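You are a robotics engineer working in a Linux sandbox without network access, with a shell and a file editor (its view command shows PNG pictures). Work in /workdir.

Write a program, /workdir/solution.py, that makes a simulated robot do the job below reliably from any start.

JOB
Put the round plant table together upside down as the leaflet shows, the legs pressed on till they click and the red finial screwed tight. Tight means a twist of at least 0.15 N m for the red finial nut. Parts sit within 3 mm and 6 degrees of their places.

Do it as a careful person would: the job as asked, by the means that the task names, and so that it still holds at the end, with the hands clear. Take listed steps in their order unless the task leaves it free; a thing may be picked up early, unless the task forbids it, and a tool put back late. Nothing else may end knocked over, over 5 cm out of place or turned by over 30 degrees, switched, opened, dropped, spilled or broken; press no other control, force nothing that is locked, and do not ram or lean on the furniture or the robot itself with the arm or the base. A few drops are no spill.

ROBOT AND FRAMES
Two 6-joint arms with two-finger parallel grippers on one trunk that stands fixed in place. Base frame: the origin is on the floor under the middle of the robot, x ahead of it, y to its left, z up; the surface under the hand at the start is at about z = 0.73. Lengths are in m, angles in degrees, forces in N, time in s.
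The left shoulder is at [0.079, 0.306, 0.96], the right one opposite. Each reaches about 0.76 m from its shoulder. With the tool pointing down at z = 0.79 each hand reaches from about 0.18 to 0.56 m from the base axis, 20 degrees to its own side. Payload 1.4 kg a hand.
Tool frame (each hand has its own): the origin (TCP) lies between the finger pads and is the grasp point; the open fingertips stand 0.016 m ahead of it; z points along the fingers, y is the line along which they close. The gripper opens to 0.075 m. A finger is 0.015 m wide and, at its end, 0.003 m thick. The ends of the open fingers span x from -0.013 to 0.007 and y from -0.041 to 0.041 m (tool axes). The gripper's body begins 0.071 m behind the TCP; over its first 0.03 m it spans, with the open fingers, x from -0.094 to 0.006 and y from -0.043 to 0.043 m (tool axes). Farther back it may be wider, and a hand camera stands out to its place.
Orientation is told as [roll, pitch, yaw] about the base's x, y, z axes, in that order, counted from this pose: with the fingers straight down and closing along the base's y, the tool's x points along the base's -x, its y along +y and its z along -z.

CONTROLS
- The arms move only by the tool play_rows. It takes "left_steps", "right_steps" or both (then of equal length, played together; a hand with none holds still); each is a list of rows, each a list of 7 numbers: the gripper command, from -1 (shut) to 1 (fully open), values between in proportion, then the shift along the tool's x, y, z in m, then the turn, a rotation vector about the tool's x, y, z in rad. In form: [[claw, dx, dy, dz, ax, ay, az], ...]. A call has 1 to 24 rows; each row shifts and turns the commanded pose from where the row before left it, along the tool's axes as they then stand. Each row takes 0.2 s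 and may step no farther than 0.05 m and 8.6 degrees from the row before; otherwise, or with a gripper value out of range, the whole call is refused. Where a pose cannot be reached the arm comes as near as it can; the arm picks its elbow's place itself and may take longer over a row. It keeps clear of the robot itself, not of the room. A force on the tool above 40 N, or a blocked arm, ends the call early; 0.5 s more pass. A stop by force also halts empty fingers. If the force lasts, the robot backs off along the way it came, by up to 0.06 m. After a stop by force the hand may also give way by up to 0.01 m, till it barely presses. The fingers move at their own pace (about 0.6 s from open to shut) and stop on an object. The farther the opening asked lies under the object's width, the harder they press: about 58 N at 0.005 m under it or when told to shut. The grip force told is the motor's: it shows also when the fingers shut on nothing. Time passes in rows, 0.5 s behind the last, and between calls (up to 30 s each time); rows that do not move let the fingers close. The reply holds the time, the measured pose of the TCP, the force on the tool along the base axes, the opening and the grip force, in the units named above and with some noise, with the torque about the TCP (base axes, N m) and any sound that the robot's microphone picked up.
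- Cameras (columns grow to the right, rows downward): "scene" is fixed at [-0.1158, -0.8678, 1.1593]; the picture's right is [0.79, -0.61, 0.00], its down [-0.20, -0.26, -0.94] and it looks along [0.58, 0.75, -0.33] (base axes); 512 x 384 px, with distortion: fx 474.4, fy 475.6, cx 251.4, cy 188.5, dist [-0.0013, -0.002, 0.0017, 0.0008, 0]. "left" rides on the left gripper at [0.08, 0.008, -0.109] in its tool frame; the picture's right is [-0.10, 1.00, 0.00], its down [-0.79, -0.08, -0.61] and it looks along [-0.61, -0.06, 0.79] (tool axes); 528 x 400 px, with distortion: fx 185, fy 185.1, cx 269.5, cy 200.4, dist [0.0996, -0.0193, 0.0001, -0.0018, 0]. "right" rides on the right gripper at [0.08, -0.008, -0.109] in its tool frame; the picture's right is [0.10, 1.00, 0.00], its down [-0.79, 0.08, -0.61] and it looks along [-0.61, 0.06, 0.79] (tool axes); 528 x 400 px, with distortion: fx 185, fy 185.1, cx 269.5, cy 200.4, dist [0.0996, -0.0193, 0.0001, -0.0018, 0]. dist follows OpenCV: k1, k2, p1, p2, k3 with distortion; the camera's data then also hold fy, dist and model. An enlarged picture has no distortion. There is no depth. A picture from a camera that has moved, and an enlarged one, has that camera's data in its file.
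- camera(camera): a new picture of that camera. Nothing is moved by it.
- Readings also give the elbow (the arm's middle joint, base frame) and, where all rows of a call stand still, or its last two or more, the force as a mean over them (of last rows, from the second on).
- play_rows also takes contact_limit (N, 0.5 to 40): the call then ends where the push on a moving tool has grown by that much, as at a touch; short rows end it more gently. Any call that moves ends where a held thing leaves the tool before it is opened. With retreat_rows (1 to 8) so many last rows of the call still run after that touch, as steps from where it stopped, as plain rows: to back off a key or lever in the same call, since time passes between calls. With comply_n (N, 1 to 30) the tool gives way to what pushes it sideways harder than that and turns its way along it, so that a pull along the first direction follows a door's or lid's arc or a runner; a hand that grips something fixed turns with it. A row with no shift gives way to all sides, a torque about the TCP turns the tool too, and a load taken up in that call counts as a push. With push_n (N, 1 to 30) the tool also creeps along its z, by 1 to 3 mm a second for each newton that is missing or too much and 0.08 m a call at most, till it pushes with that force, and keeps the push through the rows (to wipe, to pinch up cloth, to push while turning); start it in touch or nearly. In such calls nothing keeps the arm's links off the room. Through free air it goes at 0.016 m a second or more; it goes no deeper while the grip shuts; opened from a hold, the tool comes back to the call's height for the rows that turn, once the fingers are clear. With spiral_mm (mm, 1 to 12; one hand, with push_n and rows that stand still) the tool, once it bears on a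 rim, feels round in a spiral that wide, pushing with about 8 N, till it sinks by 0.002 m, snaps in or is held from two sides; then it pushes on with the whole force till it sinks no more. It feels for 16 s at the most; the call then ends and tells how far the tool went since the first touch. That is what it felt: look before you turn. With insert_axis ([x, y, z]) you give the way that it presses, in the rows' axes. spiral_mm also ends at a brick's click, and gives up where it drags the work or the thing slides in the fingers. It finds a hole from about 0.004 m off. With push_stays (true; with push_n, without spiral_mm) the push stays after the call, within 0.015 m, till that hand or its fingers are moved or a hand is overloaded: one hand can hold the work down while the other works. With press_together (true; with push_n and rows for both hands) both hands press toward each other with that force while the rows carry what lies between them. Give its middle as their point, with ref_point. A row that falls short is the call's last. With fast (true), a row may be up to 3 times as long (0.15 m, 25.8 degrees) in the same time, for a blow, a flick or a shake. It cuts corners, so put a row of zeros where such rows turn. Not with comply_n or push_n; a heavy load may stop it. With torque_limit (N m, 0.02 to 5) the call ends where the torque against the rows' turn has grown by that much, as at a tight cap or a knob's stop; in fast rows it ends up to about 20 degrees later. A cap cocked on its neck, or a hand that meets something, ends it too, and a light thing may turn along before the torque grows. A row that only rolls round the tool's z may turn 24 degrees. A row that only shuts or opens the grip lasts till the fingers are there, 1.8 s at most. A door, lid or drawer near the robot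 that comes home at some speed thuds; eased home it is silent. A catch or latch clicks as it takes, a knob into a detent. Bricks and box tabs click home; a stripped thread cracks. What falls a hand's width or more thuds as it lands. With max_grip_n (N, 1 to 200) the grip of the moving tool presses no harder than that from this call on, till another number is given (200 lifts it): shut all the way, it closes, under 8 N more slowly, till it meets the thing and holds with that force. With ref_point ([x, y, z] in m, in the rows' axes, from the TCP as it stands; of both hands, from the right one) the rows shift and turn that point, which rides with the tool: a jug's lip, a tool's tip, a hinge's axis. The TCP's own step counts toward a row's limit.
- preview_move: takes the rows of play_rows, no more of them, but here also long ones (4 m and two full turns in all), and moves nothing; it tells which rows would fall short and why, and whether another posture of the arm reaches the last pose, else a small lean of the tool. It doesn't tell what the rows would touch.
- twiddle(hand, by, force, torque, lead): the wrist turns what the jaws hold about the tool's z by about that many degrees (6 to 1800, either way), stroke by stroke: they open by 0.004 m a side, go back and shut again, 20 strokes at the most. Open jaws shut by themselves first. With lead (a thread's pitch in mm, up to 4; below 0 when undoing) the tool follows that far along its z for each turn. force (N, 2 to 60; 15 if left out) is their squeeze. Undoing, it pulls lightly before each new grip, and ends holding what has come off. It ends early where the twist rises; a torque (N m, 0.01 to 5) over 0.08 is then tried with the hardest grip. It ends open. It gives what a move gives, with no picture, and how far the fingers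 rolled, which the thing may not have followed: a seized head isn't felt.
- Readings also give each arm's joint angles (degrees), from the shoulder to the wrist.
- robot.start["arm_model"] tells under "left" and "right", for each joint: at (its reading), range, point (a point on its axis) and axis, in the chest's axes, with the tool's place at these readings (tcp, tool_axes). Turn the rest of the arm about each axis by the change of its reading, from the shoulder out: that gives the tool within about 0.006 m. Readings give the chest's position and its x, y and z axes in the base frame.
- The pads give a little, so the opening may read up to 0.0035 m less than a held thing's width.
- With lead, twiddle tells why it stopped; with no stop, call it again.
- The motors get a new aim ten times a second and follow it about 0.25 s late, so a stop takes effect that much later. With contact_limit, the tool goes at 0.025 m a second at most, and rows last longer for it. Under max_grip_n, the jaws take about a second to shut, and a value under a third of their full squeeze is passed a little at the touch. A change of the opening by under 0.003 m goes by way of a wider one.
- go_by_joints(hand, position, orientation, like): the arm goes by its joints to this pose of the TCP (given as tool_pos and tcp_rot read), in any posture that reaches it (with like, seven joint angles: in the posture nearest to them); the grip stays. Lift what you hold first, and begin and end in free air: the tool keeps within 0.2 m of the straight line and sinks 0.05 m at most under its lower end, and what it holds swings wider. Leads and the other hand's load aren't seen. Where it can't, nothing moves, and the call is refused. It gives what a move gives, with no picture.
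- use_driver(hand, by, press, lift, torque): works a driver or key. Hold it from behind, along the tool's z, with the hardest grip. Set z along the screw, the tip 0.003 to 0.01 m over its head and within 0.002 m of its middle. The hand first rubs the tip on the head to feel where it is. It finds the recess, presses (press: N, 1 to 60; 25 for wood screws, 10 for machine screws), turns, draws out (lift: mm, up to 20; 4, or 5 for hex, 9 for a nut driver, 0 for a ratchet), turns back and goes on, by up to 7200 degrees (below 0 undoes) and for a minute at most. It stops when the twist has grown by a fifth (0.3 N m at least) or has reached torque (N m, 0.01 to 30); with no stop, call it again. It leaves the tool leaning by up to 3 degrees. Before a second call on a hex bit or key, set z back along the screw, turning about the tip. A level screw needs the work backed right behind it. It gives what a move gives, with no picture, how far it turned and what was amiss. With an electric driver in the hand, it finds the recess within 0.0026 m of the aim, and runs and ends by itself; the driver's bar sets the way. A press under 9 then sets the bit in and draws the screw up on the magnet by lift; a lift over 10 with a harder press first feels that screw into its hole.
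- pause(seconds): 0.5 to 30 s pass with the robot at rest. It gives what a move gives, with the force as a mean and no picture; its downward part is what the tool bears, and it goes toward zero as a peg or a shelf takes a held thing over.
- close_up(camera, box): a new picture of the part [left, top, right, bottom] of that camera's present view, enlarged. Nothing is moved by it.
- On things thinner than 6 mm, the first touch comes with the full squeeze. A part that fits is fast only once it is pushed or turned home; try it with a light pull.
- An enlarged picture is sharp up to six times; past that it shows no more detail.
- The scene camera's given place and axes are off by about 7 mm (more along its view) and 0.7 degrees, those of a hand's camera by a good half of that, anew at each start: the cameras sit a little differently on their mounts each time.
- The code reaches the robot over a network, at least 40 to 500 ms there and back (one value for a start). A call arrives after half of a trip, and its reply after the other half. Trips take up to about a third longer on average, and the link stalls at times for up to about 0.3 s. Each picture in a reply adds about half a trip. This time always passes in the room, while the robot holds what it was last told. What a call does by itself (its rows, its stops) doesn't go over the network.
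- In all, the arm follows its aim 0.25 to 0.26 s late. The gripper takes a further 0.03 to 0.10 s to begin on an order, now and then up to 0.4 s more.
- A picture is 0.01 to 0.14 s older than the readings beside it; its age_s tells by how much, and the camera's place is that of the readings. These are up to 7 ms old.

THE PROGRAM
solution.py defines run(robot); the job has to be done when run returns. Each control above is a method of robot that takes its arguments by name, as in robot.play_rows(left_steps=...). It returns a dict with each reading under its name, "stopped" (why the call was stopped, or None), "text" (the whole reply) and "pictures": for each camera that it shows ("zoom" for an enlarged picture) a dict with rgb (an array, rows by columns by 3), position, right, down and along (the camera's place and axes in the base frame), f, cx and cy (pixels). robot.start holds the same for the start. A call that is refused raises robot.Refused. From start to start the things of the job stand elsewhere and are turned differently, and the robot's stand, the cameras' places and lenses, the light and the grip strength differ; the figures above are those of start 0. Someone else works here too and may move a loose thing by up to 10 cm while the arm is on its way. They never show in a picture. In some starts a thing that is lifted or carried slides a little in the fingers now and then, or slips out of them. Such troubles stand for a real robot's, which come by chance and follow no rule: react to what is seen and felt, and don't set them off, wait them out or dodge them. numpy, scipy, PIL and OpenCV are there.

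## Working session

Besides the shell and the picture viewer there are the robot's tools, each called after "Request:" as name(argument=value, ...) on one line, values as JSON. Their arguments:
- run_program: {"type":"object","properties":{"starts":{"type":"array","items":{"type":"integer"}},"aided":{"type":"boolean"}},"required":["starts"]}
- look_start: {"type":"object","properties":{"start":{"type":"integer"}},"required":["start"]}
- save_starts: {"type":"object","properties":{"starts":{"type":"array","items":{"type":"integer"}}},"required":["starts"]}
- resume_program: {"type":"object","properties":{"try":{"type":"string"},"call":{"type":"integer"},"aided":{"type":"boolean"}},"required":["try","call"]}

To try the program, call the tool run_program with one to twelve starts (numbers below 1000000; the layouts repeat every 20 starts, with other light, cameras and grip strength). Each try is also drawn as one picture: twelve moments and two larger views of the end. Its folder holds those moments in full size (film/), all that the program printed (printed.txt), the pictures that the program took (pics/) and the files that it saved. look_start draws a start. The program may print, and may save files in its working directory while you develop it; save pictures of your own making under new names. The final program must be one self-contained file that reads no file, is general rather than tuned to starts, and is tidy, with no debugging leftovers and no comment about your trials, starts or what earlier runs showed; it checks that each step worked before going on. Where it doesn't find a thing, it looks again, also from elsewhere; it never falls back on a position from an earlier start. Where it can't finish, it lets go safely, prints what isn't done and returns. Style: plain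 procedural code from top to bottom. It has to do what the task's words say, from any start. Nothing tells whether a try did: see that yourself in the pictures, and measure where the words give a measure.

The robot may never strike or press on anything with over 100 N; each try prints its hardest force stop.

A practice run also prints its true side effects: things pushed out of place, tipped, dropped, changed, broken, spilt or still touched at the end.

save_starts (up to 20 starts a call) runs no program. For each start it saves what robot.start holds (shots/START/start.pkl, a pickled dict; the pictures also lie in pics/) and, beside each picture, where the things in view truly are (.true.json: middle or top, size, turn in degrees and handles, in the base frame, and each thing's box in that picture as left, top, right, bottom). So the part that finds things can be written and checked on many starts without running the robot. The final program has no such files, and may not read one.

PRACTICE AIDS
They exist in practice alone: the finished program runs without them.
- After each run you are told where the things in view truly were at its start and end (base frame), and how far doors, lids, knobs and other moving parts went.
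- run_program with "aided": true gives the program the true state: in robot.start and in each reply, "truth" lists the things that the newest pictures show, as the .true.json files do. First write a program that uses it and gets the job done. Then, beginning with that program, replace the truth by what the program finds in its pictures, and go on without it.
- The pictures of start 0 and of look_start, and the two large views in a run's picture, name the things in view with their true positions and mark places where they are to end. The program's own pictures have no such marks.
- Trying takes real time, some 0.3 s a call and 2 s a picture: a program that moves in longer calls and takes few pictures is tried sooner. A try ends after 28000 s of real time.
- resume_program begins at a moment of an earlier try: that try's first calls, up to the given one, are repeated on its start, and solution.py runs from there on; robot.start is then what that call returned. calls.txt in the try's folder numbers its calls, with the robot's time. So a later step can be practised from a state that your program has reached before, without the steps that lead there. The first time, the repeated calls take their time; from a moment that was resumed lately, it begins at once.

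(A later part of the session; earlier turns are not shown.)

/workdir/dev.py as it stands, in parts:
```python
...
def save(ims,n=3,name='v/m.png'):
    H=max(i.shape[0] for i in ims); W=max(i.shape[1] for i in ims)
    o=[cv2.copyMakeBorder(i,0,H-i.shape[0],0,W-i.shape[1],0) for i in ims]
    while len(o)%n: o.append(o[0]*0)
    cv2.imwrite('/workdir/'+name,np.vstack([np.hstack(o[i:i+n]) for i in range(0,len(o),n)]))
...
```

```bash
cd /workdir && cat src/i_work.py
```

```text
# --------------------------------------------------------------------------------------------- taking and leaving parts

# How far a held part commonly shifts and turns in the fingers, along the tool's axes.
CREEP = np.array([1, 0.4, 1]) * MM, np.array([0.7, 2, 0.7]) * DEG


def park(world, arm):
    """Takes an arm out of the way, to its own side."""
    goal = np.array([55 * arm['side'], 0, 10, 80, 0, 0]) * DEG
    if length(goal - arm['angles']) > 5 * DEG:
        travel(world, arm, goal)


def held_part(arm):
    return dict(arm['held'], T=hand_pose(arm) @ arm['grip'])


def measure_grip(world, arm, view, shift, tilt):
    """Measures how the held part sits between the fingers.

    Since it was last known it has likely moved by no more than shift and tilt; a farther slide needs plainer evidence.
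    """
    hand, part = hand_pose(arm), held_part(arm)
    small, axes = part['kind'] in SMALL, np.kron(np.eye(2), hand[:3, :3])
    pivot = pose(middle_of(part) if small else apply(hand, PINCH), hand[:3, :3])
    bare, fits = dict(view, hands=hand_bodies(hand, arm['opening'])), []
    # How large a small part looks tells too little of how far off it is.
    ray = unit(pivot[:3, 3] - view['T'][:3, 3])
    rolled = [(3, way * lean) for lean in range(50, 180, 25) for way in (-1, 1) if small]
    for widening, lean in [(1, 0), (3, 0), (3, -12), (3, 12), (4, -25), (4, 25)] + rolled:
        information = axes @ spread(shift * [widening, 1, widening], tilt * widening) @ axes.T
        information[:3, :3] += small * np.outer(ray, ray) / (0.18 * max(shift) * widening) ** 2
        steps = search_steps(resolution(view, pivot[:3, 3]) * widening * (max(shift) + max(tilt) * 0.04) / MM)
        guess = dict(part, T=pivot @ pose(rotation=turn(lean * DEG * Y)) @ inverse(pivot) @ part['T'])
        fit = fit_pose([bare], [guess], scenery(world), pivot, information, steps[:1] + steps)
        fit = judge(world, [bare], {**part, **fit, 'T': fit['T'] @ inverse(pivot) @ guess['T']}, scenery(world))
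        slid, swung = length(twist_between(pivot, fit['T'] @ inverse(part['T']) @ pivot).reshape(2, 3))
        doubt = min(0.07, 6 * slid + 0.3 * swung) + (15 if small else 4) * slid + 0.04 * swung
        fits.append(dict(fit, merit=fit['merit'] - 0.15 * fit['holes'] - doubt))
        if max(fit['share'] - fit['spill'] for fit in fits) > (0.87 if len(fits) < 6 else 0.8) and len(fits) <= 6:
            break
    best = max(fits, key=lambda fit: fit['merit'])
    note('grip', twist_between(np.eye(4), inverse(pivot) @ best['T'] @ inverse(part['T']) @ pivot), best['share'], [f['merit'] for f in fits], best['count'], arm['opening'] / MM)  # DEV
    keep(world, 'grip', bare, part=part, best=best, hand=hand, opening=arm['opening'], shift=shift, tilt=tilt)  # DEV
    if best['share'] > 0.4:
        arm['grip'] = inverse(hand) @ best['T']


def reachable(arm, T, way):
    """A tool's pose, shifted by as much of this way as the arm can reach."""
    for share in (1, 0.85, 0.7, 0.55, 0.4, 0.2):
        if room_in_joints(posture_for(arm, shifted(T, share * way))) > 0:
            return shifted(T, share * way)
    return T


def back_off(world, arm, way):
    glide(world, arm, reachable(arm, hand_pose(arm), way))


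def let_go(world, arm, opening):
    """Eases the arm, opens the fingers and draws them back."""
    if arm['held']:
        arm['held']['T'], arm['held'] = held_part(arm)['T'], None
    ease(world, arm, opening)
    back_off(world, arm, -STAND_OFF * hand_pose(arm)[:3, 2])


def release_hands(world):
    """Opens fingers that a setback has left shut on something which they are not to carry."""
    for arm in world['arms'].values():
        if not arm['held'] and arm['claw'] == -1 and arm['opening'] > 4 * MM:
            let_go(world, arm, arm['opening'] + 0.014)


def approach(world, arm, part, step):
    """Brings the fingers just short of a loose part; tells the tool's pose, or None if it does not lie as planned."""
    before, kind = part['T'], part['kind']
    park(world, other_arm(world, arm))
    world['tried'].append(step['tool'])
    travel(world, arm, reaching(arm, step['tool'] @ pose(-STAND_OFF * Z)), step['opening'])
    observe(world, arm)
    if not examine(world, arm, part) or part['kind'] != kind:
        review(world, part)
        raise Setback('the %s is not seen where it was' % kind)
    if kind in ROUND:
        part['T'] = pose(part['T'][:3, 3], swing(before[:3, 2], part['T'][:3, 2]) @ before[:3, :3])
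    tool = part['T'] @ inverse(before) @ step['tool']
    # A part that seems to lie a little otherwise at every look is taken all the same.
    replans = part.pop('replans', 0)
    shift, swung = length(twist_between(step['tool'], tool).reshape(2, 3)) / (1 if replans < 2 else 2)
    if shift > 0.008 or swung > 6 * DEG or room_in_joints(posture_for(arm, tool)) < 0:
        world['tried'].pop()
        part['replans'] = replans + 1
        return None
    x, y, z = apply(inverse(tool), points_of(part)).T
    short = 0.02 - z[(np.abs(x + 0.005) < 0.012) & (np.abs(y) > 0.4 * step['width'])].min(initial=-0.002)
    glide(world, arm, tool @ pose(-(short + 0.002) * Z))
    home_in(world, arm, tool @ pose(-short * Z), [PINCH], (1.6, 6), 3, tool[:3, 2] / -tool[2, 2])
    return tool


def take(world, arm, part, step):
    """Picks a loose part up, unless a close look shows that it lies otherwise than the step was planned for."""
    tool = approach(world, arm, part, step)
    if tool is None:
        return
    # Where the pads have little purchase, the fingers go on till they rest on what is in their way.
    scant = purchase(part, tool[None], np.array([step['width']]))[0] < 45
    deep = tool @ pose(1.5 * MM * Z * (scant and room_in_joints(posture_for(arm, tool @ pose(2 * MM * Z))) > 0))
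    glide(world, arm, deep @ pose(-MM * Z), pace=0.005)
    miss = home_in(world, arm, deep, [PINCH], (2.5, 1.8), 3)
    if miss > (2.2 if scant else 3) and hand_pose(arm)[2, 3] > deep[2, 3] - 2 * MM:
        let_go(world, arm, step['opening'])
        raise Setback('the fingers do not get down to the %s' % part['kind'])
    set_fingers(world, arm, 0)
    note('closed', arm['opening'] / MM, arm['squeeze'], twist_between(tool, hand_pose(arm)))  # DEV
    if not -5 * MM < arm['opening'] - step['width'] < 4 * MM + 0.02 * step['skew']:
        let_go(world, arm, max(step['opening'], arm['opening'] + 0.01))
        raise Setback('the fingers missed the %s' % part['kind'])
    offset = apply(inverse(hand_pose(arm)) @ tool, PINCH) - PINCH
    arm.update(held=part, grip=shifted(step['grip'], offset * [1, 0, 1]))
    world['tried'] = []
    drop_views(world)
    back_off(world, arm, LIFT * Z)
    view = look(world, arm['name'], surroundings(held_part(arm), 0.012))
    measure_grip(world, arm, view, np.array([2, 0.7, 2]) * MM, np.array([2, 3, 2]) * DEG + 0.2 * step['skew'])
    part['ill held'] = purchase(dict(part, T=arm['grip']), np.eye(4)[None], np.array([step['width']]))[0] < 25
    note('grip purchase', purchase(dict(part, T=arm['grip']), np.eye(4)[None], np.array([step['width']]))[0], scant)  # DEV


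def set_down(world, arm, T, opening):
    """Leaves the held part on the felt, at T."""
    travel(world, arm, reaching(arm, shifted(T, 0.03 * Z) @ inverse(arm['grip'])))
    observe(world, arm)
    measure_grip(world, arm, look(world, arm['name'], surroundings(held_part(arm), 0.012)), *CREEP)
    tool = T @ inverse(arm['grip'])
    tool[2, 3] += max(0, BENCH_Z + BOARD_HEIGHT - apply(tool, carried_points(arm))[:, 2].min())
    glide(world, arm, shifted(tool, 0.006 * Z))
    home_in(world, arm, shifted(tool, 0.003 * Z), [PINCH], (1.5, 2), 2)
    bear(world, arm, [reaching(arm, shifted(tool, height * MM * Z)) for height in (1, -1, -3)], 0, PINCH)
    let_go(world, arm, opening)
    drop_views(world)


def put_away(world, arm):
    """Leaves the held part anywhere on the bare felt, as near to a resting pose as its grip allows."""
    opening, spots = arm['opening'] + 0.014, np.array(free_spots(world, arm['held'], 200)) @ inverse(arm['grip'])
    park(world, other_arm(world, arm))
    for tilt in sorted(np.arange(-90, 91, 10) * DEG, key=abs):
        tools = spots @ pose(rotation=turn(tilt * Y))
        tools[:, 2, 3] += BENCH_Z + BOARD_HEIGHT - spread_out(tools, carried_points(arm))[..., 2].min(1)
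        tools = tools[np.isfinite(strain(arm, tools))]
        costs = strain(arm, tools) + crowding(arm, pose(2 * MM * Z) @ tools, opening, [], scenery(world))
        if np.isfinite(costs).any():
            return set_down(world, arm, tools[costs.argmin()] @ arm['grip'], opening)
    raise Setback('there is no room to put the %s down' % arm['held']['kind'])


def empty_hands(world):
    for arm in world['arms'].values():
        if arm['held']:
            put_away(world, arm)


def get_hold_of(world, part, goal):
    """Gets a loose part into a hand that can take it to the goal, with as many changes of grip as that takes.

    Tells the arm, the pose that the part will have there, and how far the fingers may open there.
    """
    for _ in range(14):
        step = next_step(world, part, goal)
        if not step:
            empty_hands(world)
            review(world, part)
            raise Setback('no grip leads the %s to its place' % part['kind'])
        arm = step['arm']
        if not arm['held']:
            take(world, arm, part, step)
        elif step['T'] is not goal:
            set_down(world, arm, step['tool'] @ arm['grip'], step['opening'])
        else:
            return arm, step['tool'] @ arm['grip'], step['opening']
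    raise Setback('the %s gets no nearer to its place' % part['kind'])


def rake_in(world, stretcher, part):
    """Draws a small part that lies too far off for the fingers nearer, with the end of a stretcher."""
    spot, inward = ground_under(world, middle_of(part)), way_to_arm(world, part)
    halo = spot + ring(np.array([[8], [16], [24]]) * MM, 4 * MM, np.arange(18) * 20 * DEG).reshape(-1, 1, 3)

    def worth(stroke):
        swept = distances(without(scenery(world), part, stretcher), halo + np.linspace(0.2, 1, 9)[:, None] * stroke)
        return stroke @ unit(inward) - 0.004 * np.sum(swept < 0)

    stroke = max((turn(angle * DEG * Z) @ unit(inward) * far for angle in range(-20, 21, 10)
                  for far in (0.04, 0.065, 0.09)), key=worth)
    down = unit(-0.16 * Z - unit(stroke) * (length(inward) - GRIP_RANGE))
    across = unit(np.cross(Z, stroke))
    edge = pose(spot - 0.03 * unit(stroke) + 7 * MM * Z, np.column_stack([down, across, np.cross(down, across)]))
    arm, T, _ = get_hold_of(world, stretcher, edge @ pose((-99 * MM, 0, -12 * MM)))
    travel(world, arm, reaching(arm, shifted(T, LIFT * Z) @ inverse(arm['grip'])))
    measure_grip(world, arm, observe(world, arm), *CREEP)
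    tool, tip = T @ inverse(arm['grip']), apply(arm['grip'] @ inverse(T), edge[:3, 3])
    for offset in [0.018 * Z, *np.outer((0, 0.15, 0.4, 0.7, 1.1), stroke)]:
        glide(world, arm, shifted(tool, offset), pace=0.005)
        home_in(world, arm, shifted(tool, offset), [tip], (5, 3), 3)
        note('rake', apply(hand_pose(arm), tip), middle_of(held_part(arm)), held_part(arm)['T'])  # DEV
    back_off(world, arm, LIFT * Z - 0.01 * unit(stroke))
    part['T'] = shifted(part['T'], stroke)
    drop_views(world)
    review(world, part)


# ---------------------------------------------------------------------------------------------- joining the parts

# How far each part slides on over its dowels, tenons or stud.
ENTRY = dict(rail=10 * MM, leg=16 * MM, lower=21 * MM, upper=21 * MM, nut=1 * MM, foot=9 * MM)
MOUTHS = {kind: np.array([solid['middle'] for solid in SOLIDS[kind]
                          if solid['paint'] == PAINT['hole'] and solid['middle'][2] < MM]) for kind in KIT}


def tool_over(world, arm, place, offset):
    """The hand's pose that holds its part at this offset from a place on the table's top."""
    return shifted(world['top']['T'] @ place, offset) @ inverse(arm['grip'])


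def offsets_from(world, part, place):
    """How far the mouths of a part's holes are from where they belong."""
    return apply(part['T'], MOUTHS[part['kind']]) - apply(world['top']['T'] @ place, MOUTHS[part['kind']])


def heights_over(world, arm, place):
    """How high the held part's holes are over their places; inf for one that has slid off beside its dowel."""
    offsets = offsets_from(world, held_part(arm), place)
    return np.where(length(offsets[:, :2]) < 7 * MM, offsets[:, 2], np.inf)


def sight(world, arm, place):
    """Finds the hand, the table and the held part in one close picture of the place."""
    around = ring(0.05, np.array([[-0.01], [0.02]]), np.arange(8) * np.pi / 4).reshape(-1, 3)
    view = look(world, arm['name'], np.vstack([apply(world['top']['T'] @ place, around), points_of(held_part(arm))]))
    if locate_hand(world, arm, [view]):
        locate_top(world, view)
    measure_grip(world, arm, view, *CREEP)


def stirring(count, force):
    """Level forces that go round, grow and end, to help a part find its way and slide on."""
    return ring(np.append(np.linspace(0.3, 1, count - 2), [0, 0]) * force, 0.0, np.arange(count) * 60 * DEG)


def press(world, arm, place, heights, forces, first=()):
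    """Leads the held part through these heights over its place under these forces, and tells how high it stays."""
    postures = [*first, *(reaching(arm, tool_over(world, arm, place, height * Z)) for height in heights)]
    bear(world, arm, postures, forces, arm['grip'][:3, 3])
    note('press', heights[-1] / MM, forces[-1] * MM, list(offsets_from(world, held_part(arm), place)), arm['force'] * MM)  # DEV
    return heights_over(world, arm, place).max()


def start_on(world, arm, place, aside):
    """Lines the held part up just over its dowels and dips it onto them; tells how high it then is."""
    kind, spot = arm['held']['kind'], (world['top']['T'] @ place)[:3, 3]
    entry, shoulder = ENTRY[kind], np.eye(6)[1]
    # A leg comes down outside its corner, since the rails' ends leave it next to no room.
    outside = (kind == 'leg') * 0.11 * (spot - world['top']['T'][:3, 3]) * [1, 1, 0]
    for above in (22, 8) if kind == 'leg' else (8,):
        tool = reachable(arm, tool_over(world, arm, place, (entry + above * MM) * Z), outside)
        glide(world, arm, tool)
    home_in(world, arm, shifted(tool, -MM * Z), apply(arm['grip'], MOUTHS[kind]), (4, 4), 3)
    sight(world, arm, place)
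    # The dip is the shoulder's alone, which makes its way certain.
    motion = jacobian(joint_frames(arm, arm['angles']), spot + entry * Z)[:3] @ shoulder
    way = motion / -motion[2]
    home_in(world, arm, tool_over(world, arm, place, aside + (entry - 0.5 * MM) * Z - 4 * MM * way),
            apply(arm['grip'], MOUTHS[kind]), (0.7, 3), 7, way)
    gap = offsets_from(world, held_part(arm), place)[:, 2].max() - entry
    dip = [arm['angles'] + shoulder * depth / -motion[2] for depth in np.linspace(0.3, 1, 3) * (gap + 3.5 * MM)]
    return press(world, arm, place, entry - np.array([5, 6]) * MM, np.outer([0, 0, 0, 0, 0, 1], -Z), dip + dip[-1:])
< truncated lines 282-299 >
...4.5 * MM and heights.max() < 7 * MM


def seat(world, arm, place, aside):
    """One try at putting the held part on its dowels or tenons and pressing it home; tells if it then sits."""
    entry = ENTRY[arm['held']['kind']]
    height = start_on(world, arm, place, aside)
    if abs(height - entry) < 3.5 * MM:
        height = press(world, arm, place, [entry - 4 * MM] * 14, stirring(14, 2.2) - Z)
    for _ in range(2):
        if height > entry - 3.5 * MM:
            break
        if press_home(world, arm, place, height):
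            return True
        height = heights_over(world, arm, place).max()
    back_off(world, arm, max(entry + 4 * MM - offsets_from(world, held_part(arm), place)[:, 2].min(), 0) * Z)
    return False


def mount(world, arm, place):
    """Joins the held part to the table, aiming a little aside each time if it does not go on."""
    part, first_grip = arm['held'], arm['grip']
    away = unit((middle_of(held_part(arm)) - (hand_pose(arm) @ arm['mount'])[:3, 3]) * [1, 1, 0])
    for farther, across in np.array([(0, 0), (0, 0), (1.6, 0), (-1.6, 0), (0, 1.2), (0, -1.2), (3, 0), (-3, 0)]) * MM:
        aside = farther * away + across * np.cross(Z, away)
        try:
            if (start_nut if part['kind'] == 'nut' else seat)(world, arm, place, aside):
                return
        except Stop:
            if 'clicked' in part:
                return
        if arm['grip'][:3, 2] @ first_grip[:3, 2] < np.cos(12 * DEG):
            raise Setback('the %s has turned in the fingers' % part['kind'])
    part['ill held'] = part['kind'] != 'leg' or part['tries'] > 2
    raise Setback('the %s does not go on' % part['kind'])


def withdraw(world, arm, place, opening):
    """Lifts the held part clear of its dowels or tenons; one that can't be lifted that far is let go."""
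    with suppress(Setback):
        back_off(world, arm, LIFT * Z)
    if arm['held'] and offsets_from(world, held_part(arm), place)[:, 2].min() < ENTRY[arm['held']['kind']]:
        let_go(world, arm, opening)


def displaced(world, view, part):
    """A fit of a joined part, if the view plainly shows it standing proud or lying elsewhere."""
    seated, fit = (fit_part(world, [view], part, spread(np.array([0.3, 0.3, slack]) * MM, 0.3 * DEG), (2 + slack) * MM,
                            without(scenery(world), part)) for slack in (0.05, 3))
    note('confirm', part['kind'], list(offsets_from(world, fit, part['place'])), seated['share'], fit['share'], seated['seen'])  # DEV
    if seated['seen'] < 0.6:
        return None
    fit, gain = (fit, 0.03) if fit['share'] > 0.7 else (measure_part(world, view, part), 0.2)
    plain = fit['share'] > max(0.75, seated['share'] + gain)
    return fit if plain and length(offsets_from(world, fit, part['place'])).mean() > 3 * MM else None


def view_in_place(world, parts, arm=None):
    """A close picture of joined parts: from where this arm's hand stands, else from where they are seen best."""
    for _ in range(3):
        arm = arm or look_closely(world, np.vstack([points_of(part) for part in parts]))
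        view = arm and look(world, arm['name'], np.vstack([surroundings(part, 0.05) for part in parts]))
        if view and locate_hand(world, arm, [view]):
            locate_top(world, view)
            return view
        arm = None
    raise Setback('there is no good view of the %s in its place' % parts[0]['kind'])


def inspect(world, parts, arm=None):
    """Checks that joined parts and the rails next to them sit; what two pictures show amiss counts as loose again."""
    first = view_in_place(world, parts, arm)
    rails = [rail for rail in without(landmarks(world), *parts)
             if rail['kind'] == 'rail' and distances(parts, points_of(rail)).min() < 0.01]
    keep(world, 'confirm', first, part=dict(parts[0]), best=dict(parts[0]))  # DEV
    for part in [part for part in parts if 'clicked' not in part] + rails:
        if not displaced(world, first, part) and not has_gone(world, first, part):
            continue
        second = view_in_place(world, [part])
        fit = displaced(world, second, part)
        keep(world, 'second', second, part=dict(part), best=fit or dict(part)); print('(second look)')  # DEV
        if fit:
            print('The %s is not in its place.' % part['kind'])
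            part.update(fit)
            del part['place']
        elif has_gone(world, second, part):
            forget(world, part)


# -------------------------------------------------------------------------------------------------- the finial nut

THREAD = 6 * MM
PITCH = 1 * MM
TIGHT = 0.15
NUT_OPENING = 41 * MM
NUT_DOWN = shifted(places_for('nut')[0], -THREAD * Z)


def stroke_for(world, arm, T, grip):
    """The pose from which the hand can turn a nut at T farthest with this grip, and how far that is."""
    starts = np.array([spun(T, angle) for angle in np.arange(0, 360, 15) * DEG])
    tools = starts @ inverse(grip)
    usable = strain(arm, tools) < 1.0
    usable[usable] = np.isfinite(crowding(arm, tools[usable], NUT_OPENING, [make_body('nut', T)], scenery(world)))
    runs = [len(list(itertools.takewhile(bool, np.roll(usable, -first)[:13]))) for first in range(24)]
    first = max(range(24), key=lambda first: runs[first] + 0.5 * usable[first - 1] + 0.4 * usable[(first + 13) % 24])
    return starts[first], max(runs[first] - 1, 0) * 15 * DEG


def arc(arm, T, first, last):
    """The postures that lead the hand round a nut at T, between these angles."""
    angles = np.linspace(first, last, 2 + int(abs(last - first) / (15.5 * DEG)))
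    return [reaching(arm, spun(T, angle) @ inverse(arm['grip'])) for angle in angles[1:]]


def wind(world, arm, T, first, last, push, **options):
    """Turns the nut at T between these angles, unless the move is stopped; tells the angle reached."""
    try:
        bear(world, arm, arc(arm, T, first, last), -push * Z, arm['grip'][:3, 3], pace=0.045, **options)
    except Stop:
        return (first + last) / 2 + twist_between(hand_pose(arm) @ arm['grip'], spun(T, (first + last) / 2))[5]
    return last


def twist_felt(arm, T):
    return arm['torque'][2] + np.cross(hand_pose(arm)[:3, 3] - T[:3, 3], arm['force'])[2]


def start_nut(world, arm, place, aside):
    """One try at starting the held nut on its stud; tells if it then holds against a light push to either side."""
    if start_on(world, arm, place, aside) > ENTRY['nut'] + 3 * MM:
        return False
    T, span = stroke_for(world, arm, world['top']['T'] @ place, arm['grip'])
    wind(world, arm, T, 0, span, 3, torque_limit=0.3)
    posture, ends = arm['angles'], []
    for way in (1, -1):
        bear(world, arm, [posture] * 3, way * 1.5 * hand_pose(arm)[:3, 1], arm['grip'][:3, 3])
        ends.append(middle_of(held_part(arm)))
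    note('final nut play', ends[0] - ends[1])  # DEV
    if length(ends[0] - ends[1]) < 5.5 * MM:
        bear(world, arm, [posture] * 3, 0, arm['grip'][:3, 3])
        return True
    follow(world, arm, arc(arm, shifted(T, 3 * MM * Z), span, 0))
    return False


def grip_nut(world, arm, T):
    home_in(world, arm, T @ inverse(arm['grip']), [PINCH], (2, 2), 2)
    set_fingers(world, arm, 0)
    if not 21 * MM < arm['opening'] < 27 * MM:
        let_go(world, arm, NUT_OPENING)
        raise Setback('the fingers missed the nut')


def go_to_nut(world, T):
    """Brings the hand that can turn a nut at T farthest over it; tells the arm and its stroke."""
    grips = grips_on('nut')[0]
    grips = inverse(grips[np.isclose(spread_out(grips, PINCH[None])[:, 0, 2], 10.5 * MM) & (grips[:, 2, 2] < -0.75)])
    offers = [(arm, grip, *stroke_for(world, arm, T, grip)) for arm in world['arms'].values() for grip in grips]
    merits = [span - grip[2, 2] - length(hand_pose(arm)[:3, 3] - T[:3, 3]) for arm, grip, _, span in offers]
    arm, grip, T, span = offers[np.argmax(merits)]
    note('stroke', arm['name'], span / DEG, grip)  # DEV
    if span <= 0:
        raise Setback('no hand can turn the nut')
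    park(world, other_arm(world, arm))
    travel(world, arm, reaching(arm, T @ inverse(grip) @ pose(-0.04 * Z)), NUT_OPENING)
    locate_top(world, observe(world, arm))
    arm['grip'] = grip
    return arm, T[:3, :3], span


def screw_down(world, arm, nut, start, span):
    """Turns the nut in strokes and, once it binds, in small steps till it is well past tight; tells the twist."""
    glide(world, arm, pose(nut['T'][:3, 3], start) @ inverse(arm['grip']))
    # While the nut runs free, the twist that is felt is only the friction of the thread and of the joints.
    running, rises, angle, binds = nut.setdefault('running', [0.1]), [], 0, False
    while nut.setdefault('turned', 0) < 1.5 * 2 * np.pi * THREAD / PITCH:
        T = pose(nut['T'][:3, 3], start)
        if angle > span - 4 * DEG:
            ease(world, arm, NUT_OPENING)
            follow(world, arm, arc(arm, shifted(T, 2 * MM * Z), angle, 0), pace=0.045)
            angle = 0
        if arm['claw'] > -1:
            grip_nut(world, arm, T)
        before = angle
        if binds:
            # Bearing down keeps the table from turning along.
            angle = wind(world, arm, T, angle, angle + 4 * DEG, 7)
            rises.append(twist_felt(arm, T) - np.median(running))
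            binds = len(rises) < 3 or max(rises[-3:]) > TIGHT / 2
        else:
            angle = wind(world, arm, T, angle, span, 4, torque_limit=0.25)
            running, rises = running + [twist_felt(arm, T)] * int(angle == span), []
            binds = angle != span
        note('wind', angle / DEG, twist_felt(arm, T), inverse(T) @ hand_pose(arm) @ arm['grip'])  # DEV
        nut.update(turned=nut['turned'] + max(angle - before, 4 * DEG), running=running)
        nut['place'] = shifted(NUT_DOWN, max(THREAD - PITCH * nut['turned'] / (2 * np.pi), 0) * Z)
        set_top(world, world['top']['T'])
        if len(rises) > 8 or sum(rises[-2:]) / 2 > 1.5 * TIGHT:
            break
    note('rises', rises)  # DEV
    return sum(rises[-2:]) / 2


def tighten(world, nut):
    """Screws the started nut tight, and checks in a picture that it is all the way down."""
    arm, start, span = go_to_nut(world, world['top']['T'] @ NUT_DOWN)
    twist = screw_down(world, arm, nut, start, span)
    let_go(world, arm, NUT_OPENING)
    view = view_in_place(world, [nut], arm)
    fit = fit_part(world, [view], nut, spread((0.5 * MM, 0.5 * MM, 2 * MM), DEG), 0.004, without(scenery(world), nut))
    note('final tight', twist, nut['turned'] / DEG, offsets_from(world, fit, NUT_DOWN)[0], fit['share'])  # DEV
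    keep(world, 'confirm', view, part=dict(nut), best=fit)  # DEV
    if twist < TIGHT or offsets_from(world, fit, NUT_DOWN)[0, 2] > 2 * MM:
        raise Setback('the nut is not down and tight')
    nut['tight'] = True


# --------------------------------------------------------------------------------------------------- the whole job

def install(world, part):
    """Brings a loose part to its place and joins it to the table."""
    place = next_place(world, part)
    goal = world['top']['T'] @ place
    arm, T, opening = get_hold_of(world, part, goal)
    if part['kind'] == 'nut':
        T = stroke_for(world, arm, T, arm['grip'])[0]
    place = level_pose(place @ inverse(goal) @ T, place[2, 3])
    world['tried'].append(T @ inverse(arm['grip']))
    travel(world, arm, reaching(arm, tool_over(world, arm, place, LIFT * Z)))
    locate_top(world, observe(world, arm))
    try:
        mount(world, arm, place)
    except Setback:
        withdraw(world, arm, place, opening)
        raise
    part.update(place=place, T=world['top']['T'] @ place)
    arm['held'], world['tried'] = None, []
    let_go(world, arm, opening)
    inspect(world, [part], arm)
    if not still_to_do(world):
        inspect(world, [foot for foot in world['parts'] if foot['kind'] == 'foot'])


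def still_to_do(world):
    """The steps that are left, in the leaflet's order: kinds of parts to put on, and the tightening."""
    built = [part['kind'] for part in world['parts'] if 'place' in part]
    built += ['tightening' for part in world['parts'] if 'tight' in part]
    order = ('rail', 'leg', 'lower', 'upper', 'nut', 'tightening', 'foot')
    return [kind for kind in order for _ in range(KIT.get(kind, 1) - built.count(kind))]


def choose_part(world, kind):
    """The part to go on with: one in hand or in the way on the table's top, else the handiest and least tried."""
    def burden(part):
        on_top = length((middle_of(part) - world['top']['T'][:3, 3])[:2]) < 0.1
        return part.get('tries', 0) + length(way_to_arm(world, part)) - 3 * on_top

    for arm in world['arms'].values():
        if arm['held']:
            return arm['held']
    if missing_kinds(world):
        search(world, [kind])
    parts = [part for part in loose_parts(world) if part['kind'] == kind]
    if not parts:
        raise Setback('no %s is to be seen' % kind)
    return min(parts, key=burden)


def out_of_reach(world):
    return [part for part in loose_parts(world)
            if part['kind'] in SMALL and length(way_to_arm(world, part)) > GRIP_RANGE]


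def advance(world, kind):
    """One go at the next step. While there is a stretcher left to rake with, parts out of reach are seen to first."""
    if kind == 'tightening':
        note('===== tighten')  # DEV
        return tighten(world, next(part for part in world['parts'] if part['kind'] == 'nut'))
    part = choose_part(world, kind)
    note('=====', part['kind'], part['T'])  # DEV
    part['tries'] = part.get('tries', 0) + 1
    if part['kind'] in TWINS and part['tries'] <= 2:
        for other in out_of_reach(world):
            review(world, other)
        if out_of_reach(world):
            return rake_in(world, part, out_of_reach(world)[0])
    return install(world, part)


def assemble(world):
    """Works through the steps; after a setback it tries again, till too many have come without any headway."""
    setbacks, fewest = 0, len(still_to_do(world))
    while still_to_do(world) and setbacks < 7:
        try:
            checkpoint(world)  # DEV
            release_hands(world)
            advance(world, still_to_do(world)[0])
        except (Setback, world['robot'].Refused, np.linalg.LinAlgError) as setback:
            print('Setback:', setback)
            note('SETBACK', setback)  # DEV
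        left = len(still_to_do(world))
        setbacks, fewest = (setbacks + 1) * (left >= fewest), min(left, fewest)


def clear_hands(world):
    """Puts down what is still held and takes both arms away from the work; tells if that has worked."""
    for _ in range(4):
        with suppress(Setback, world['robot'].Refused):
            release_hands(world)
            empty_hands(world)
            for arm in sorted(world['arms'].values(), key=lambda arm: arm['side'] * -arm['angles'][0]):
                park(world, arm)
            return True
    return False
```

```bash
cd /workdir && ls runs/035_start245/pics | tail -32 | tr '\n' ' '; grep -c . runs/035_start245/printed.txt; python3 - <<'E'
import glob
from PIL import Image
fs=[f for f in sorted(glob.glob('/workdir/runs/035_start245/pics/*.png'))]
print(fs[-16:])
E
```

```text
796_zoom.json 796_zoom.png 803_zoom.json 803_zoom.png 807_zoom.json 807_zoom.png 810_left.json 810_left.png 811_zoom.json 811_zoom.png 822_left.json 822_left.png 823_left.json 823_left.png 824_right.json 824_right.png 825_scene.json 825_scene.png 827_right.json 827_right.png 828_zoom.json 828_zoom.png 829_zoom.json 829_zoom.png 830_zoom.json 830_zoom.png 831_zoom.json 831_zoom.png 832_zoom.json 832_zoom.png 834_zoom.json 834_zoom.png 13
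['/workdir/runs/035_start245/pics/796_zoom.png', '/workdir/runs/035_start245/pics/803_zoom.png', '/workdir/runs/035_start245/pics/807_zoom.png', '/workdir/runs/035_start245/pics/810_left.png', '/workdir/runs/035_start245/pics/811_zoom.png', '/workdir/runs/035_start245/pics/822_left.png', '/workdir/runs/035_start245/pics/823_left.png', '/workdir/runs/035_start245/pics/824_right.png', '/workdir/runs/035_start245/pics/825_scene.png', '/workdir/runs/035_start245/pics/827_right.png', '/workdir/runs/035_start245/pics/828_zoom.png', '/workdir/runs/035_start245/pics/829_zoom.png', '/workdir/runs/035_start245/pics/830_zoom.png', '/workdir/runs/035_start245/pics/831_zoom.png', '/workdir/runs/035_start245/pics/832_zoom.png', '/workdir/runs/035_start245/pics/834_zoom.png']
```

```bash
cd /workdir && python3 - <<'E'
from PIL import Image
d='/workdir/runs/035_start245/pics/'
fs=['810_left','811_zoom','822_left','825_scene','827_right','828_zoom']
W=Image.new('RGB',(528*3,800))
for i,f in enumerate(fs):
    im=Image.open(d+f+'.png').convert('RGB'); im.thumbnail((528,400)); W.paste(im,(528*(i%3),400*(i//3)))
W.save('v/m.png')
E
sed -n '750,768p' runs/035_start245/calls.txt
```

```text
750 1237.8 s play_rows
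751 1240.2 s play_rows
752 1240.4 s close_up
753 1246.4 s play_rows
754 1251.9 s play_rows
755 1252.0 s camera
756 1252.3 s close_up
757 1255.4 s play_rows
758 1256.3 s play_rows
759 1257.1 s play_rows
760 1259.2 s play_rows
761 1260.4 s play_rows
762 1261.3 s play_rows
763 1262.5 s play_rows
764 1265.0 s play_rows
765 1273.3 s play_rows
766 1273.5 s camera
767 1273.8 s camera
768 1274.1 s camera
```

View /workdir/v/m.png

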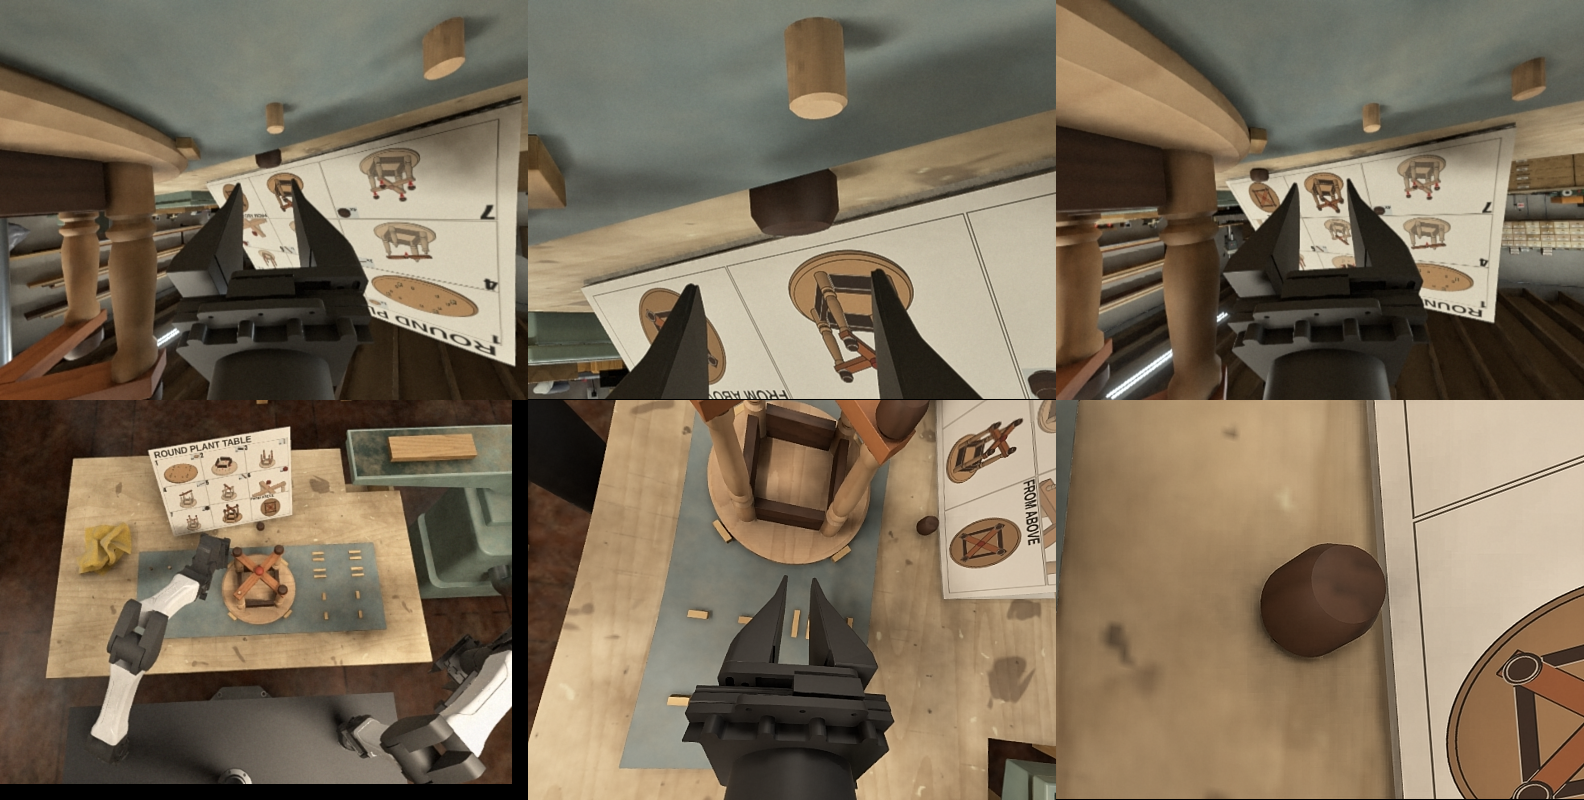

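```bash
cd /workdir && export OMP_NUM_THREADS=1 && cat n.sh; for d in $(ls -d runs/0[1-3]*_start* ); do s=${d##*start}; if [ $((s%20)) = 5 ]; then r=${d#runs/}; r=${r%%_*}; echo "== $r $s: $(grep -v calls $d/printed.txt | tr '\n' ';' | cut -c1-250)"; W=150 H=400 ./n.sh $r $s 0 2000 2>/dev/null '===== foot|plan foot|closed|purchase' | grep -A3 '===== foot <67' | head -4; fi; done 2>&1 | tail -60
```

```text
#!/bin/bash
# n.sh run start from to [pattern]
awk -v a=$3 -v b=$4 '$1>=a && $1<=b' /workdir/runs/$(printf %03d $((10#$1)))_start$2/notes.txt | grep -E "${5:-.}" | sed -E 's/ \[\[.*\]\]$//; s/^([0-9]+) [0-9]+s/\1/' | grep -v "None .stops so far" | cut -c1-${W:-220} | head -${H:-45}
== 018 45: missing [] [9.6, 6];
== 022 65: Setback: the fingers missed the rail;Setback: the rail does not go on;Setback: no grip leads the nut to its place;Setback: the fingers do not get down to the foot;The table is put together.;
786 ===== foot <673.4 15.2 731.4 yaw 0.0 tilt 0.7>
786 plan foot 4.93 61
799 closed 26.3 57 [-0.9 0.6 -1.7|-0.72 -1.42 -0.25]
801 grip purchase 47.2 False
== 026 105: Setback: the fingers missed the rail;Setback: the foot is not seen where it was;Setback: no grip leads the foot to its place;Setback: no grip leads the foot to its place;Setback: no grip leads the foot to its place;Setback: no grip leads the foot to 
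740 ===== foot <673.7 19.1 731.2 yaw -0.1 tilt 0.3>
740 plan foot 4.33 35
747 ===== foot <705.3 -62.4 729.8 yaw 0.4 tilt 0.3>
747 ===== foot <705.3 -62.4 729.8 yaw 0.4 tilt 0.3>
== 030 205: Setback: the fingers missed the rail;Setback: the fingers do not get down to the rail;The table is put together.;
771 ===== foot <673.8 13.6 731.2 yaw 0.2 tilt 0.6>
771 plan foot 4.9 61
783 closed 26.2 57.2 [1.6 -1.0 0.1|-0.79 -1.72 0.20]
785 grip purchase 40.5 False
== 033 225: Setback: the fingers missed the rail;Setback: the rail is not seen where it was;Setback: no grip leads the nut to its place;Setback: the fingers missed the foot;Setback: no grip leads the foot to its place;Setback: no grip leads the foot to its place
733 ===== foot <674.5 12.8 730.9 yaw 0.2 tilt 0.8>
733 plan foot 5.41 64
733 plan foot 5.41 64
743 closed 0 37.6 [2.0 -1.3 0.1|-0.10 -0.11 0.03]
== 035 245: Setback: the fingers missed the rail;Setback: the rail is not seen where it was;Setback: no grip leads the nut to its place;Setback: the nut is not down and tight;Setback: the fingers missed the foot;Setback: the foot is not seen where it was;Setback
752 ===== foot <673.3 18.3 730.9 yaw 0.1 tilt 0.3>
752 plan foot 4.91 55
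761 closed 0 34.3 [-0.1 1.4 1.3|-0.03 0.01 0.05]
764 ===== foot <673.6 19.0 729.9 yaw 0.1 tilt 0.6>
```

```bash
cd /workdir && cat src/g_plan.py
```

```text
# ------------------------------------------------------------------------------------------------ planning the grips

PINCH = np.array([-2, 0, 9]) * MM
PAD = np.array([(x, 0, z) for z in np.arange(14.75, 6, -1.5) for x in np.arange(5.75, 0.85 * z - 19.4, -1.5)]) * MM
STAND_OFF = 0.06
LIFT = 0.04
GRIP_RANGE = 0.69

# Where the pads may take a part: the point (mm), the axis along which they close, the width there (mm) and a cost.
STRETCHER_PINCHES = [((x, 0, z), Y, 24, (x - 28) / 60 + (z - 10) / 15) for x in (28, 48, 68) for z in (10, 12.5)] + [
    ((x, y, 6), Z, 12, 0.5) for x in (35, 68) for y in (-3, 3)]
PINCHES = dict(rail=[((x, 0, z), Y, 13, x / 70 + (z - 18) / 15) for x in (0, 20, 36) for z in (18, 24)]
               + [((x, y, 15), Z, 30, x / 120) for x in (0, 20, 36) for y in (-6, 6)],
               leg=[((0, 0, 128), Y, 24, 0), ((0, 0, 70), Y, 26, 0.5)],
               lower=STRETCHER_PINCHES, upper=STRETCHER_PINCHES,
               nut=[((0, 0, z), Y, 25, (z - 8.5) ** 2 / 70) for z in (2.5, 5, 7.5, 10.5, 13, 15)],
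               foot=[((0, 0, z), Y, 28, (z - 9.8) ** 2 / 70) for z in (2.1, 4.1, 6.3, 8.3, 11.3, 13.3, 15.5, 17.5)])

# A part swings into line as the pads close on it, so the hand may take it askew, and with the very fingertips if there
# is no room or reach for more: the lean and the turn in degrees, and how far the hand stays back in mm.
SKEWS = np.array(list(itertools.product((0, -8, 8, -16, 16), (0, -18, 18, -30, 30, -42, 42), (0, 2, 4, 7, 10))))
SKEW_COSTS = np.array([1 / 12, 1 / 25, 1 / 10])

# Which of its axes may point up when a part is set down between two grips; one that is named again is tried more often.
RESTS = dict(rail=(Z, X, X, Y), leg=(Z, X, X, X), lower=(Z, X, X, X, Y, -Z), upper=(Z, X, X, X, Y, -Z),
             nut=(Z, X, X, X, -Z), foot=(Z, X, X, X, -Z))


def grips_on(kind):
    """All grips on a kind of part: the tool's poses in the part's frame, the widths and the costs."""
    grips = []
    body = [dict(solids=PALM + CAMERA_BOOM, T=np.eye(4))]
    for (point, axis, width, cost), angle in itertools.product(PINCHES[kind], np.arange(0, 360, 7.5) * DEG):
        for closing in (axis,) if kind in ROUND else (axis, -axis):
            along = turn(angle * axis) @ X
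            T = pose(np.array(point) * MM, np.column_stack([np.cross(closing, along), closing, along])) @ pose(-PINCH)
            if distances(body, apply(inverse(T), POINTS[kind]), floor=-1).min() > 6 * MM:
                grips.append((T, width * MM, cost))
    return [np.array(column) for column in zip(*grips)]


def symmetries(kind):
    return np.array([pose(rotation=turn(angle * Z)) for angle in np.arange(0, 360, 15 if kind in ROUND else 180) * DEG])


def skewed(tools, skew):
    """Tool poses, leaned sideways and turned about their pinch points, and drawn back."""
    pinches, lean = spread_out(tools, PINCH[None])[:, 0], skew[0] * DEG
    axes = unit(np.cross(tools[:, :3, 1], Z))
    cross = np.cross(np.eye(3), axes[:, None])
    moved, leans = tools.copy(), np.eye(3) + np.sin(lean) * cross + (1 - np.cos(lean)) * cross @ cross
    moved[:, :3, :3] = turn(skew[1] * DEG * Z) @ leans @ tools[:, :3, :3]
    moved[:, :3, 3] = pinches - moved[:, :3, :3] @ (PINCH + skew[2] * MM * Z)
    return moved


def strain(arm, tools):
    """What speaks against these tool poses: a strong tilt, and joints near their limits (inf beyond them)."""
    costs = np.full(len(tools), np.inf)
    near = length(tools[:, :2, 3] - arm['base'][:2]) < 0.77
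    likely = near & (tools[:, 2, 2] < -0.2) & (np.abs(tools[:, 2, 1]) < 0.55)
    room = room_in_joints(posture_for(arm, tools[likely]))
    cramped = np.where(room > 2 * DEG, np.maximum(1 - room / (16 * DEG), 0) ** 2, np.inf)
    costs[likely] = 0.8 * (1 + tools[likely, 2, 2]) + cramped
    return costs


def purchase(part, tools, widths):
    """For each tool pose, the area in square mm with which the worse of the pads meets the part."""
    areas = []
    for side in (-1, 1):
        pads = spread_out(tools, PAD) + side * (widths[:, None, None] / 2 - 1.5 * MM) * tools[:, None, :3, 1]
        areas.append(1.5 ** 2 * np.sum(distances([part], pads, floor=0) < 0, 1))
    return np.minimum(*areas)


def crowding(arm, tools, opening, gripped, bodies, strict=True):
    """What speaks against these tool poses for being near to things, also on the ways in and up (inf for a touch).

    A grip that is already taken is not judged strictly: the fingers may graze, and their way out may be short.
    """
    costs, points = np.zeros(len(tools)), hand_points(arm, opening)
    way_out, least_room, least_gap = (1, DEG, MM) if strict else (0.4, -0.3 * DEG, -0.7 * MM)
    for back, up in ((0, 0), (0, 0.006), (0, LIFT), (STAND_OFF, 0), (0, LIFT / 2), (0.015, 0), (0.035, 0)):
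        left, back = np.flatnonzero(np.isfinite(costs)), back * way_out
        postures = posture_for(arm, pose(up * Z) @ tools[left] @ pose(-back * Z))
        costs[left] += np.interp(room_in_joints(postures), (least_room, 12 * DEG), (6 * (back + up), 0), np.inf)
        postures, left = postures[np.isfinite(costs[left])], np.flatnonzero(np.isfinite(costs))
        if not len(left):
            return costs
        gaps = clearance(arm, postures, points, bodies + gripped * (back + up == 0))
        lack = np.maximum(1 - gaps / (0.007 + 0.1 * (back + up)), 0)
        costs[left] += np.where(gaps > least_gap, 0.5 * (back + up > 0) * lack ** 2, np.inf)
    waiting = distances(gripped, spread_out(tools[left] @ pose(-STAND_OFF * Z), points), floor=0).min(1)
    wider = distances(bodies, spread_out(tools[left], hand_points(arm, opening + 4 * MM)), floor=0).min(1)
    costs[left] += np.clip(1 - wider / MM, 0, 2) + np.maximum(2 - waiting / 0.011, 0)
    return costs


def free_spots(world, part, count):
    """Poses on the bare felt in which a part may be set down between two grips."""
    kind, random = part['kind'], world['random']
    ups = (Z,) if kind in ('leg', *TWINS) and part['T'][2, 2] > 0.7 else RESTS[kind]
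    poses = np.array([pose((*random.uniform((-0.13, -0.38), (0.13, 0.38)), BOARD_HEIGHT))
                      @ resting_pose(kind, ups[k % len(ups)], random.uniform(0, 2 * np.pi)) for k in range(12 * count)])
    on_felt = np.all(np.abs(spread_out(poses, POINTS[kind])[..., :2]) < (0.135, 0.385), (1, 2))
    poses = world['board']['T'] @ poses[on_felt]
    bodies = without(scenery(world), part, world['board']) + [dict(world['board'], solids=SOLIDS['board'][2:])]
    return list(poses[distances(bodies, spread_out(poses, POINTS[kind]), floor=0).min(1) > 0.015][:count])


def cheapest_route(costs, first, hops):
    """The cheapest chain of (station, grip) pairs that ends at station 0, and its cost.

    costs[station, grip] is the cost of taking or leaving the part there; first[grip] that of getting it into the hand.
    """
    onward, layers = np.where(np.arange(len(costs)) == 0, 0, np.inf), []
    for _ in range(hops):
        leaving = costs + onward[:, None]
        taking = costs + leaving.min(0)
        layers.append((leaving.argmin(0), taking.argmin(1)))
        onward = np.concatenate([[0], taking.min(1)[1:]])
    totals = first + leaving.min(0)
    grip = totals.argmin()
    route = [(layers.pop()[0][grip], grip)]
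    while route[-1][0] and layers:
        stations, grips = layers.pop()
        grip = grips[route[-1][0]]
        route += [(route[-1][0], grip), (stations[grip], grip)]
    return route, totals.min()


def skews_for(kind, greatest_cost):
    cheap = np.abs(SKEWS) @ SKEW_COSTS <= greatest_cost * (kind != 'leg')
    return list(SKEWS[cheap & ((SKEWS[:, 1] == 0) | (kind not in ROUND))])


def rough_costs(world, arm, part, tools, widths, bodies):
    """A quick rating of many tool poses at a part; bodies are given only where it is first taken."""
    tips = np.array([(6.5, 0, 15.5), (-6.2, 0, 15.5), (-92, 0, -52), (104, 0, -119)]) * MM
    above = spread_out(tools, tips)[..., 2].min(1) > ground_under(world, points_of(part))[:, 2].min() + 1.5 * MM
    costs = np.full(len(tools), np.inf)
    costs[above] = strain(arm, tools[above])
    for failed in world['tried']:
        costs += 0.8 * (length(spread_out(tools, tips) - apply(failed, tips)).max(1) < 0.05)
    if bodies:
        left = np.flatnonzero(np.isfinite(costs))
        ends = spread_out(tools[left], tips[:2])
        aside = (widths[left, None, None] / 2 + 6 * MM) * tools[left, None, :3, 1]
        corners = np.concatenate([ends - aside, ends + aside, spread_out(tools[left], PALM[0]['corners'])], 1)
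        costs[left[distances(bodies, corners).min(1) < MM]] = np.inf
        left = np.isfinite(costs)
        costs[left] += np.interp(purchase(part, tools[left], widths[left]), (4, 15, 50), (2.5, 1, 0), np.inf)
    return costs


def plan_moves(world, part, goal, spots, skews):
    """How to get a part from where it is to the goal, if need be by setting it down on some of the spots.

    Returns the cost and the steps; each tells the arm, its tool's pose, the opening and the part's pose.
    """
    kind, arms = part['kind'], list(world['arms'].values())
    grips, widths, prices = grips_on(kind)
    holder = next((arm for arm in arms if arm['held'] is part), None)
    if holder:
        grips[0], widths[0], prices[0] = inverse(holder['grip']), holder['opening'] + 2 * MM, 0
    variants, bodies = symmetries(kind) @ grips[:, None], without(scenery(world), part)
    stations = [(T, SKEWS[0]) for T in [goal] + spots] + [(part['T'], skew) for skew in skews if not holder]
    count = 1 + len(spots)

    def rate(station, arm, chosen):
        T, skew = stations[station]
        tools = skewed((T @ variants[chosen]).reshape(-1, 4, 4), skew)
        costs = rough_costs(world, arm, dict(part, T=T), tools, widths[chosen].repeat(variants.shape[1]),
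                            bodies * int(station >= count))
        costs = 1 + costs * (1 if station else 2) + np.abs(skew) @ SKEW_COSTS
        return tools, costs.reshape(-1, variants.shape[1]) + prices[chosen, None]

    costs = np.array([np.concatenate([rate(station, arm, slice(None))[1].min(1) for arm in arms])
                      for station in range(len(stations))], np.float32)
    if holder and part.get('ill held'):
        costs[0, ::len(grips)] = np.inf
    unchecked, steps = np.ones(costs.shape, np.float32), {}
    for attempt in range(1500):
        guessed = costs + unchecked * (0.05 + 0.005 * attempt)
        if holder:
            first = np.where(np.arange(costs.shape[1]) == len(grips) * (holder is arms[1]), 0, np.inf)
        else:
            first = guessed[count:].min(0)
        route, total = cheapest_route(guessed[:count], first, 4 if spots else 1)
        if not holder:
            route.insert(0, (count + guessed[count:, route[0][1]].argmin(), route[0][1]))
        doubtful = [pair for pair in (route[0], route[-1], *route) if unchecked[pair]]
        if np.isinf(total):
            break
        if not doubtful:
            note('plan', kind, total, attempt, [(steps[p]['arm']['name'], int(np.arccos(-steps[p]['tool'][2, 2]) / DEG), *map(int, stations[p[0]][1][:3 * (p[0] > count)]), float(costs[p])) for p in route])  # DEV
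            return total, [steps[pair] for pair in route]
        station, column = doubtful[0]
        arm, grip = arms[column // len(grips)], column % len(grips)
        (T, skew), (tools, (found,)) = stations[station], rate(station, arm, [grip])
        usable, plain = np.isfinite(found), found.copy()
        for spare, price in ((12, 0), (7, 0.6)):
            opening = widths[grip] + (spare + np.abs(skew) @ (0.3, 0.7, 0)) * MM
            found[usable] = plain[usable] + price + crowding(arm, tools[usable], opening, [dict(part, T=T)], bodies,
                                                             strict=not holder or grip > 0)
            if np.isfinite(found.min()):
                break
        costs[station, column], unchecked[station, column] = found.min(), 0
        steps[station, column] = dict(arm=arm, tool=tools[found.argmin()], opening=opening, width=widths[grip], T=T,
                                      grip=shifted(inverse(variants[grip, found.argmin()]), skew[2] * MM * Z),
                                      skew=length(skew[:2]) * DEG)
    return np.inf, []


def next_step(world, part, goal):
    """The next thing to do with a part on its way to the goal, if any: where to take it or, once held, to leave it."""
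    best = (np.inf, [])
    for count, skew_cost, bearable in ((0, 1.7, 3), (120, 2.5, 7), (300, 5, 0)):
        spots = part.get('via', []) + free_spots(world, part, count) if count else []
        plan = plan_moves(world, part, goal, spots, skews_for(part['kind'], skew_cost))
        best = plan if plan[0] < best[0] else best
        if best[0] < len(best[1]) + bearable:
            break
    part['via'] = [step['T'] for step in best[1][1:-1]]
    return best[1][0] if best[1] else None


def places_for(kind):
    """The poses, in the frame of the table's top, in which the parts of a kind are put on; the nut is only started."""
    if kind == 'rail':
        return [pose(rotation=turn(k * 90 * DEG * Z)) @ pose((0.06, 0, 0.016), turn(90 * DEG * Z)) for k in range(4)]
    if kind in ('leg', 'foot'):
        return [pose(np.array([*at, 16 if kind == 'leg' else 163]) * MM) for at in CORNERS]
    return [pose(0.169 * Z)] if kind == 'nut' else [pose(0.151 * Z, turn(yaw * DEG * Z)) for yaw in (45, 135)]


def way_to_arm(world, part):
    """The level way from a part to the base of the nearer arm."""
    return min(((arm['base'] - middle_of(part)) * [1, 1, 0] for arm in world['arms'].values()), key=length)


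def next_place(world, part):
    """The free place for a part that lies farthest from the arm nearest to it, so that nothing gets walled in."""
    taken, mouths = [other['place'] for other in world['parts'] if 'place' in other], MOUTHS[part['kind']]
    free = [T for T in places_for(part['kind'])
            if all(length(apply(T, mouths[0]) - apply(place, mouths)).min() > 0.005 for place in taken)]
    base = middle_of(part) + way_to_arm(world, part)
    return max(free, key=lambda T: length((world['top']['T'] @ T)[:3, 3] - base))
```

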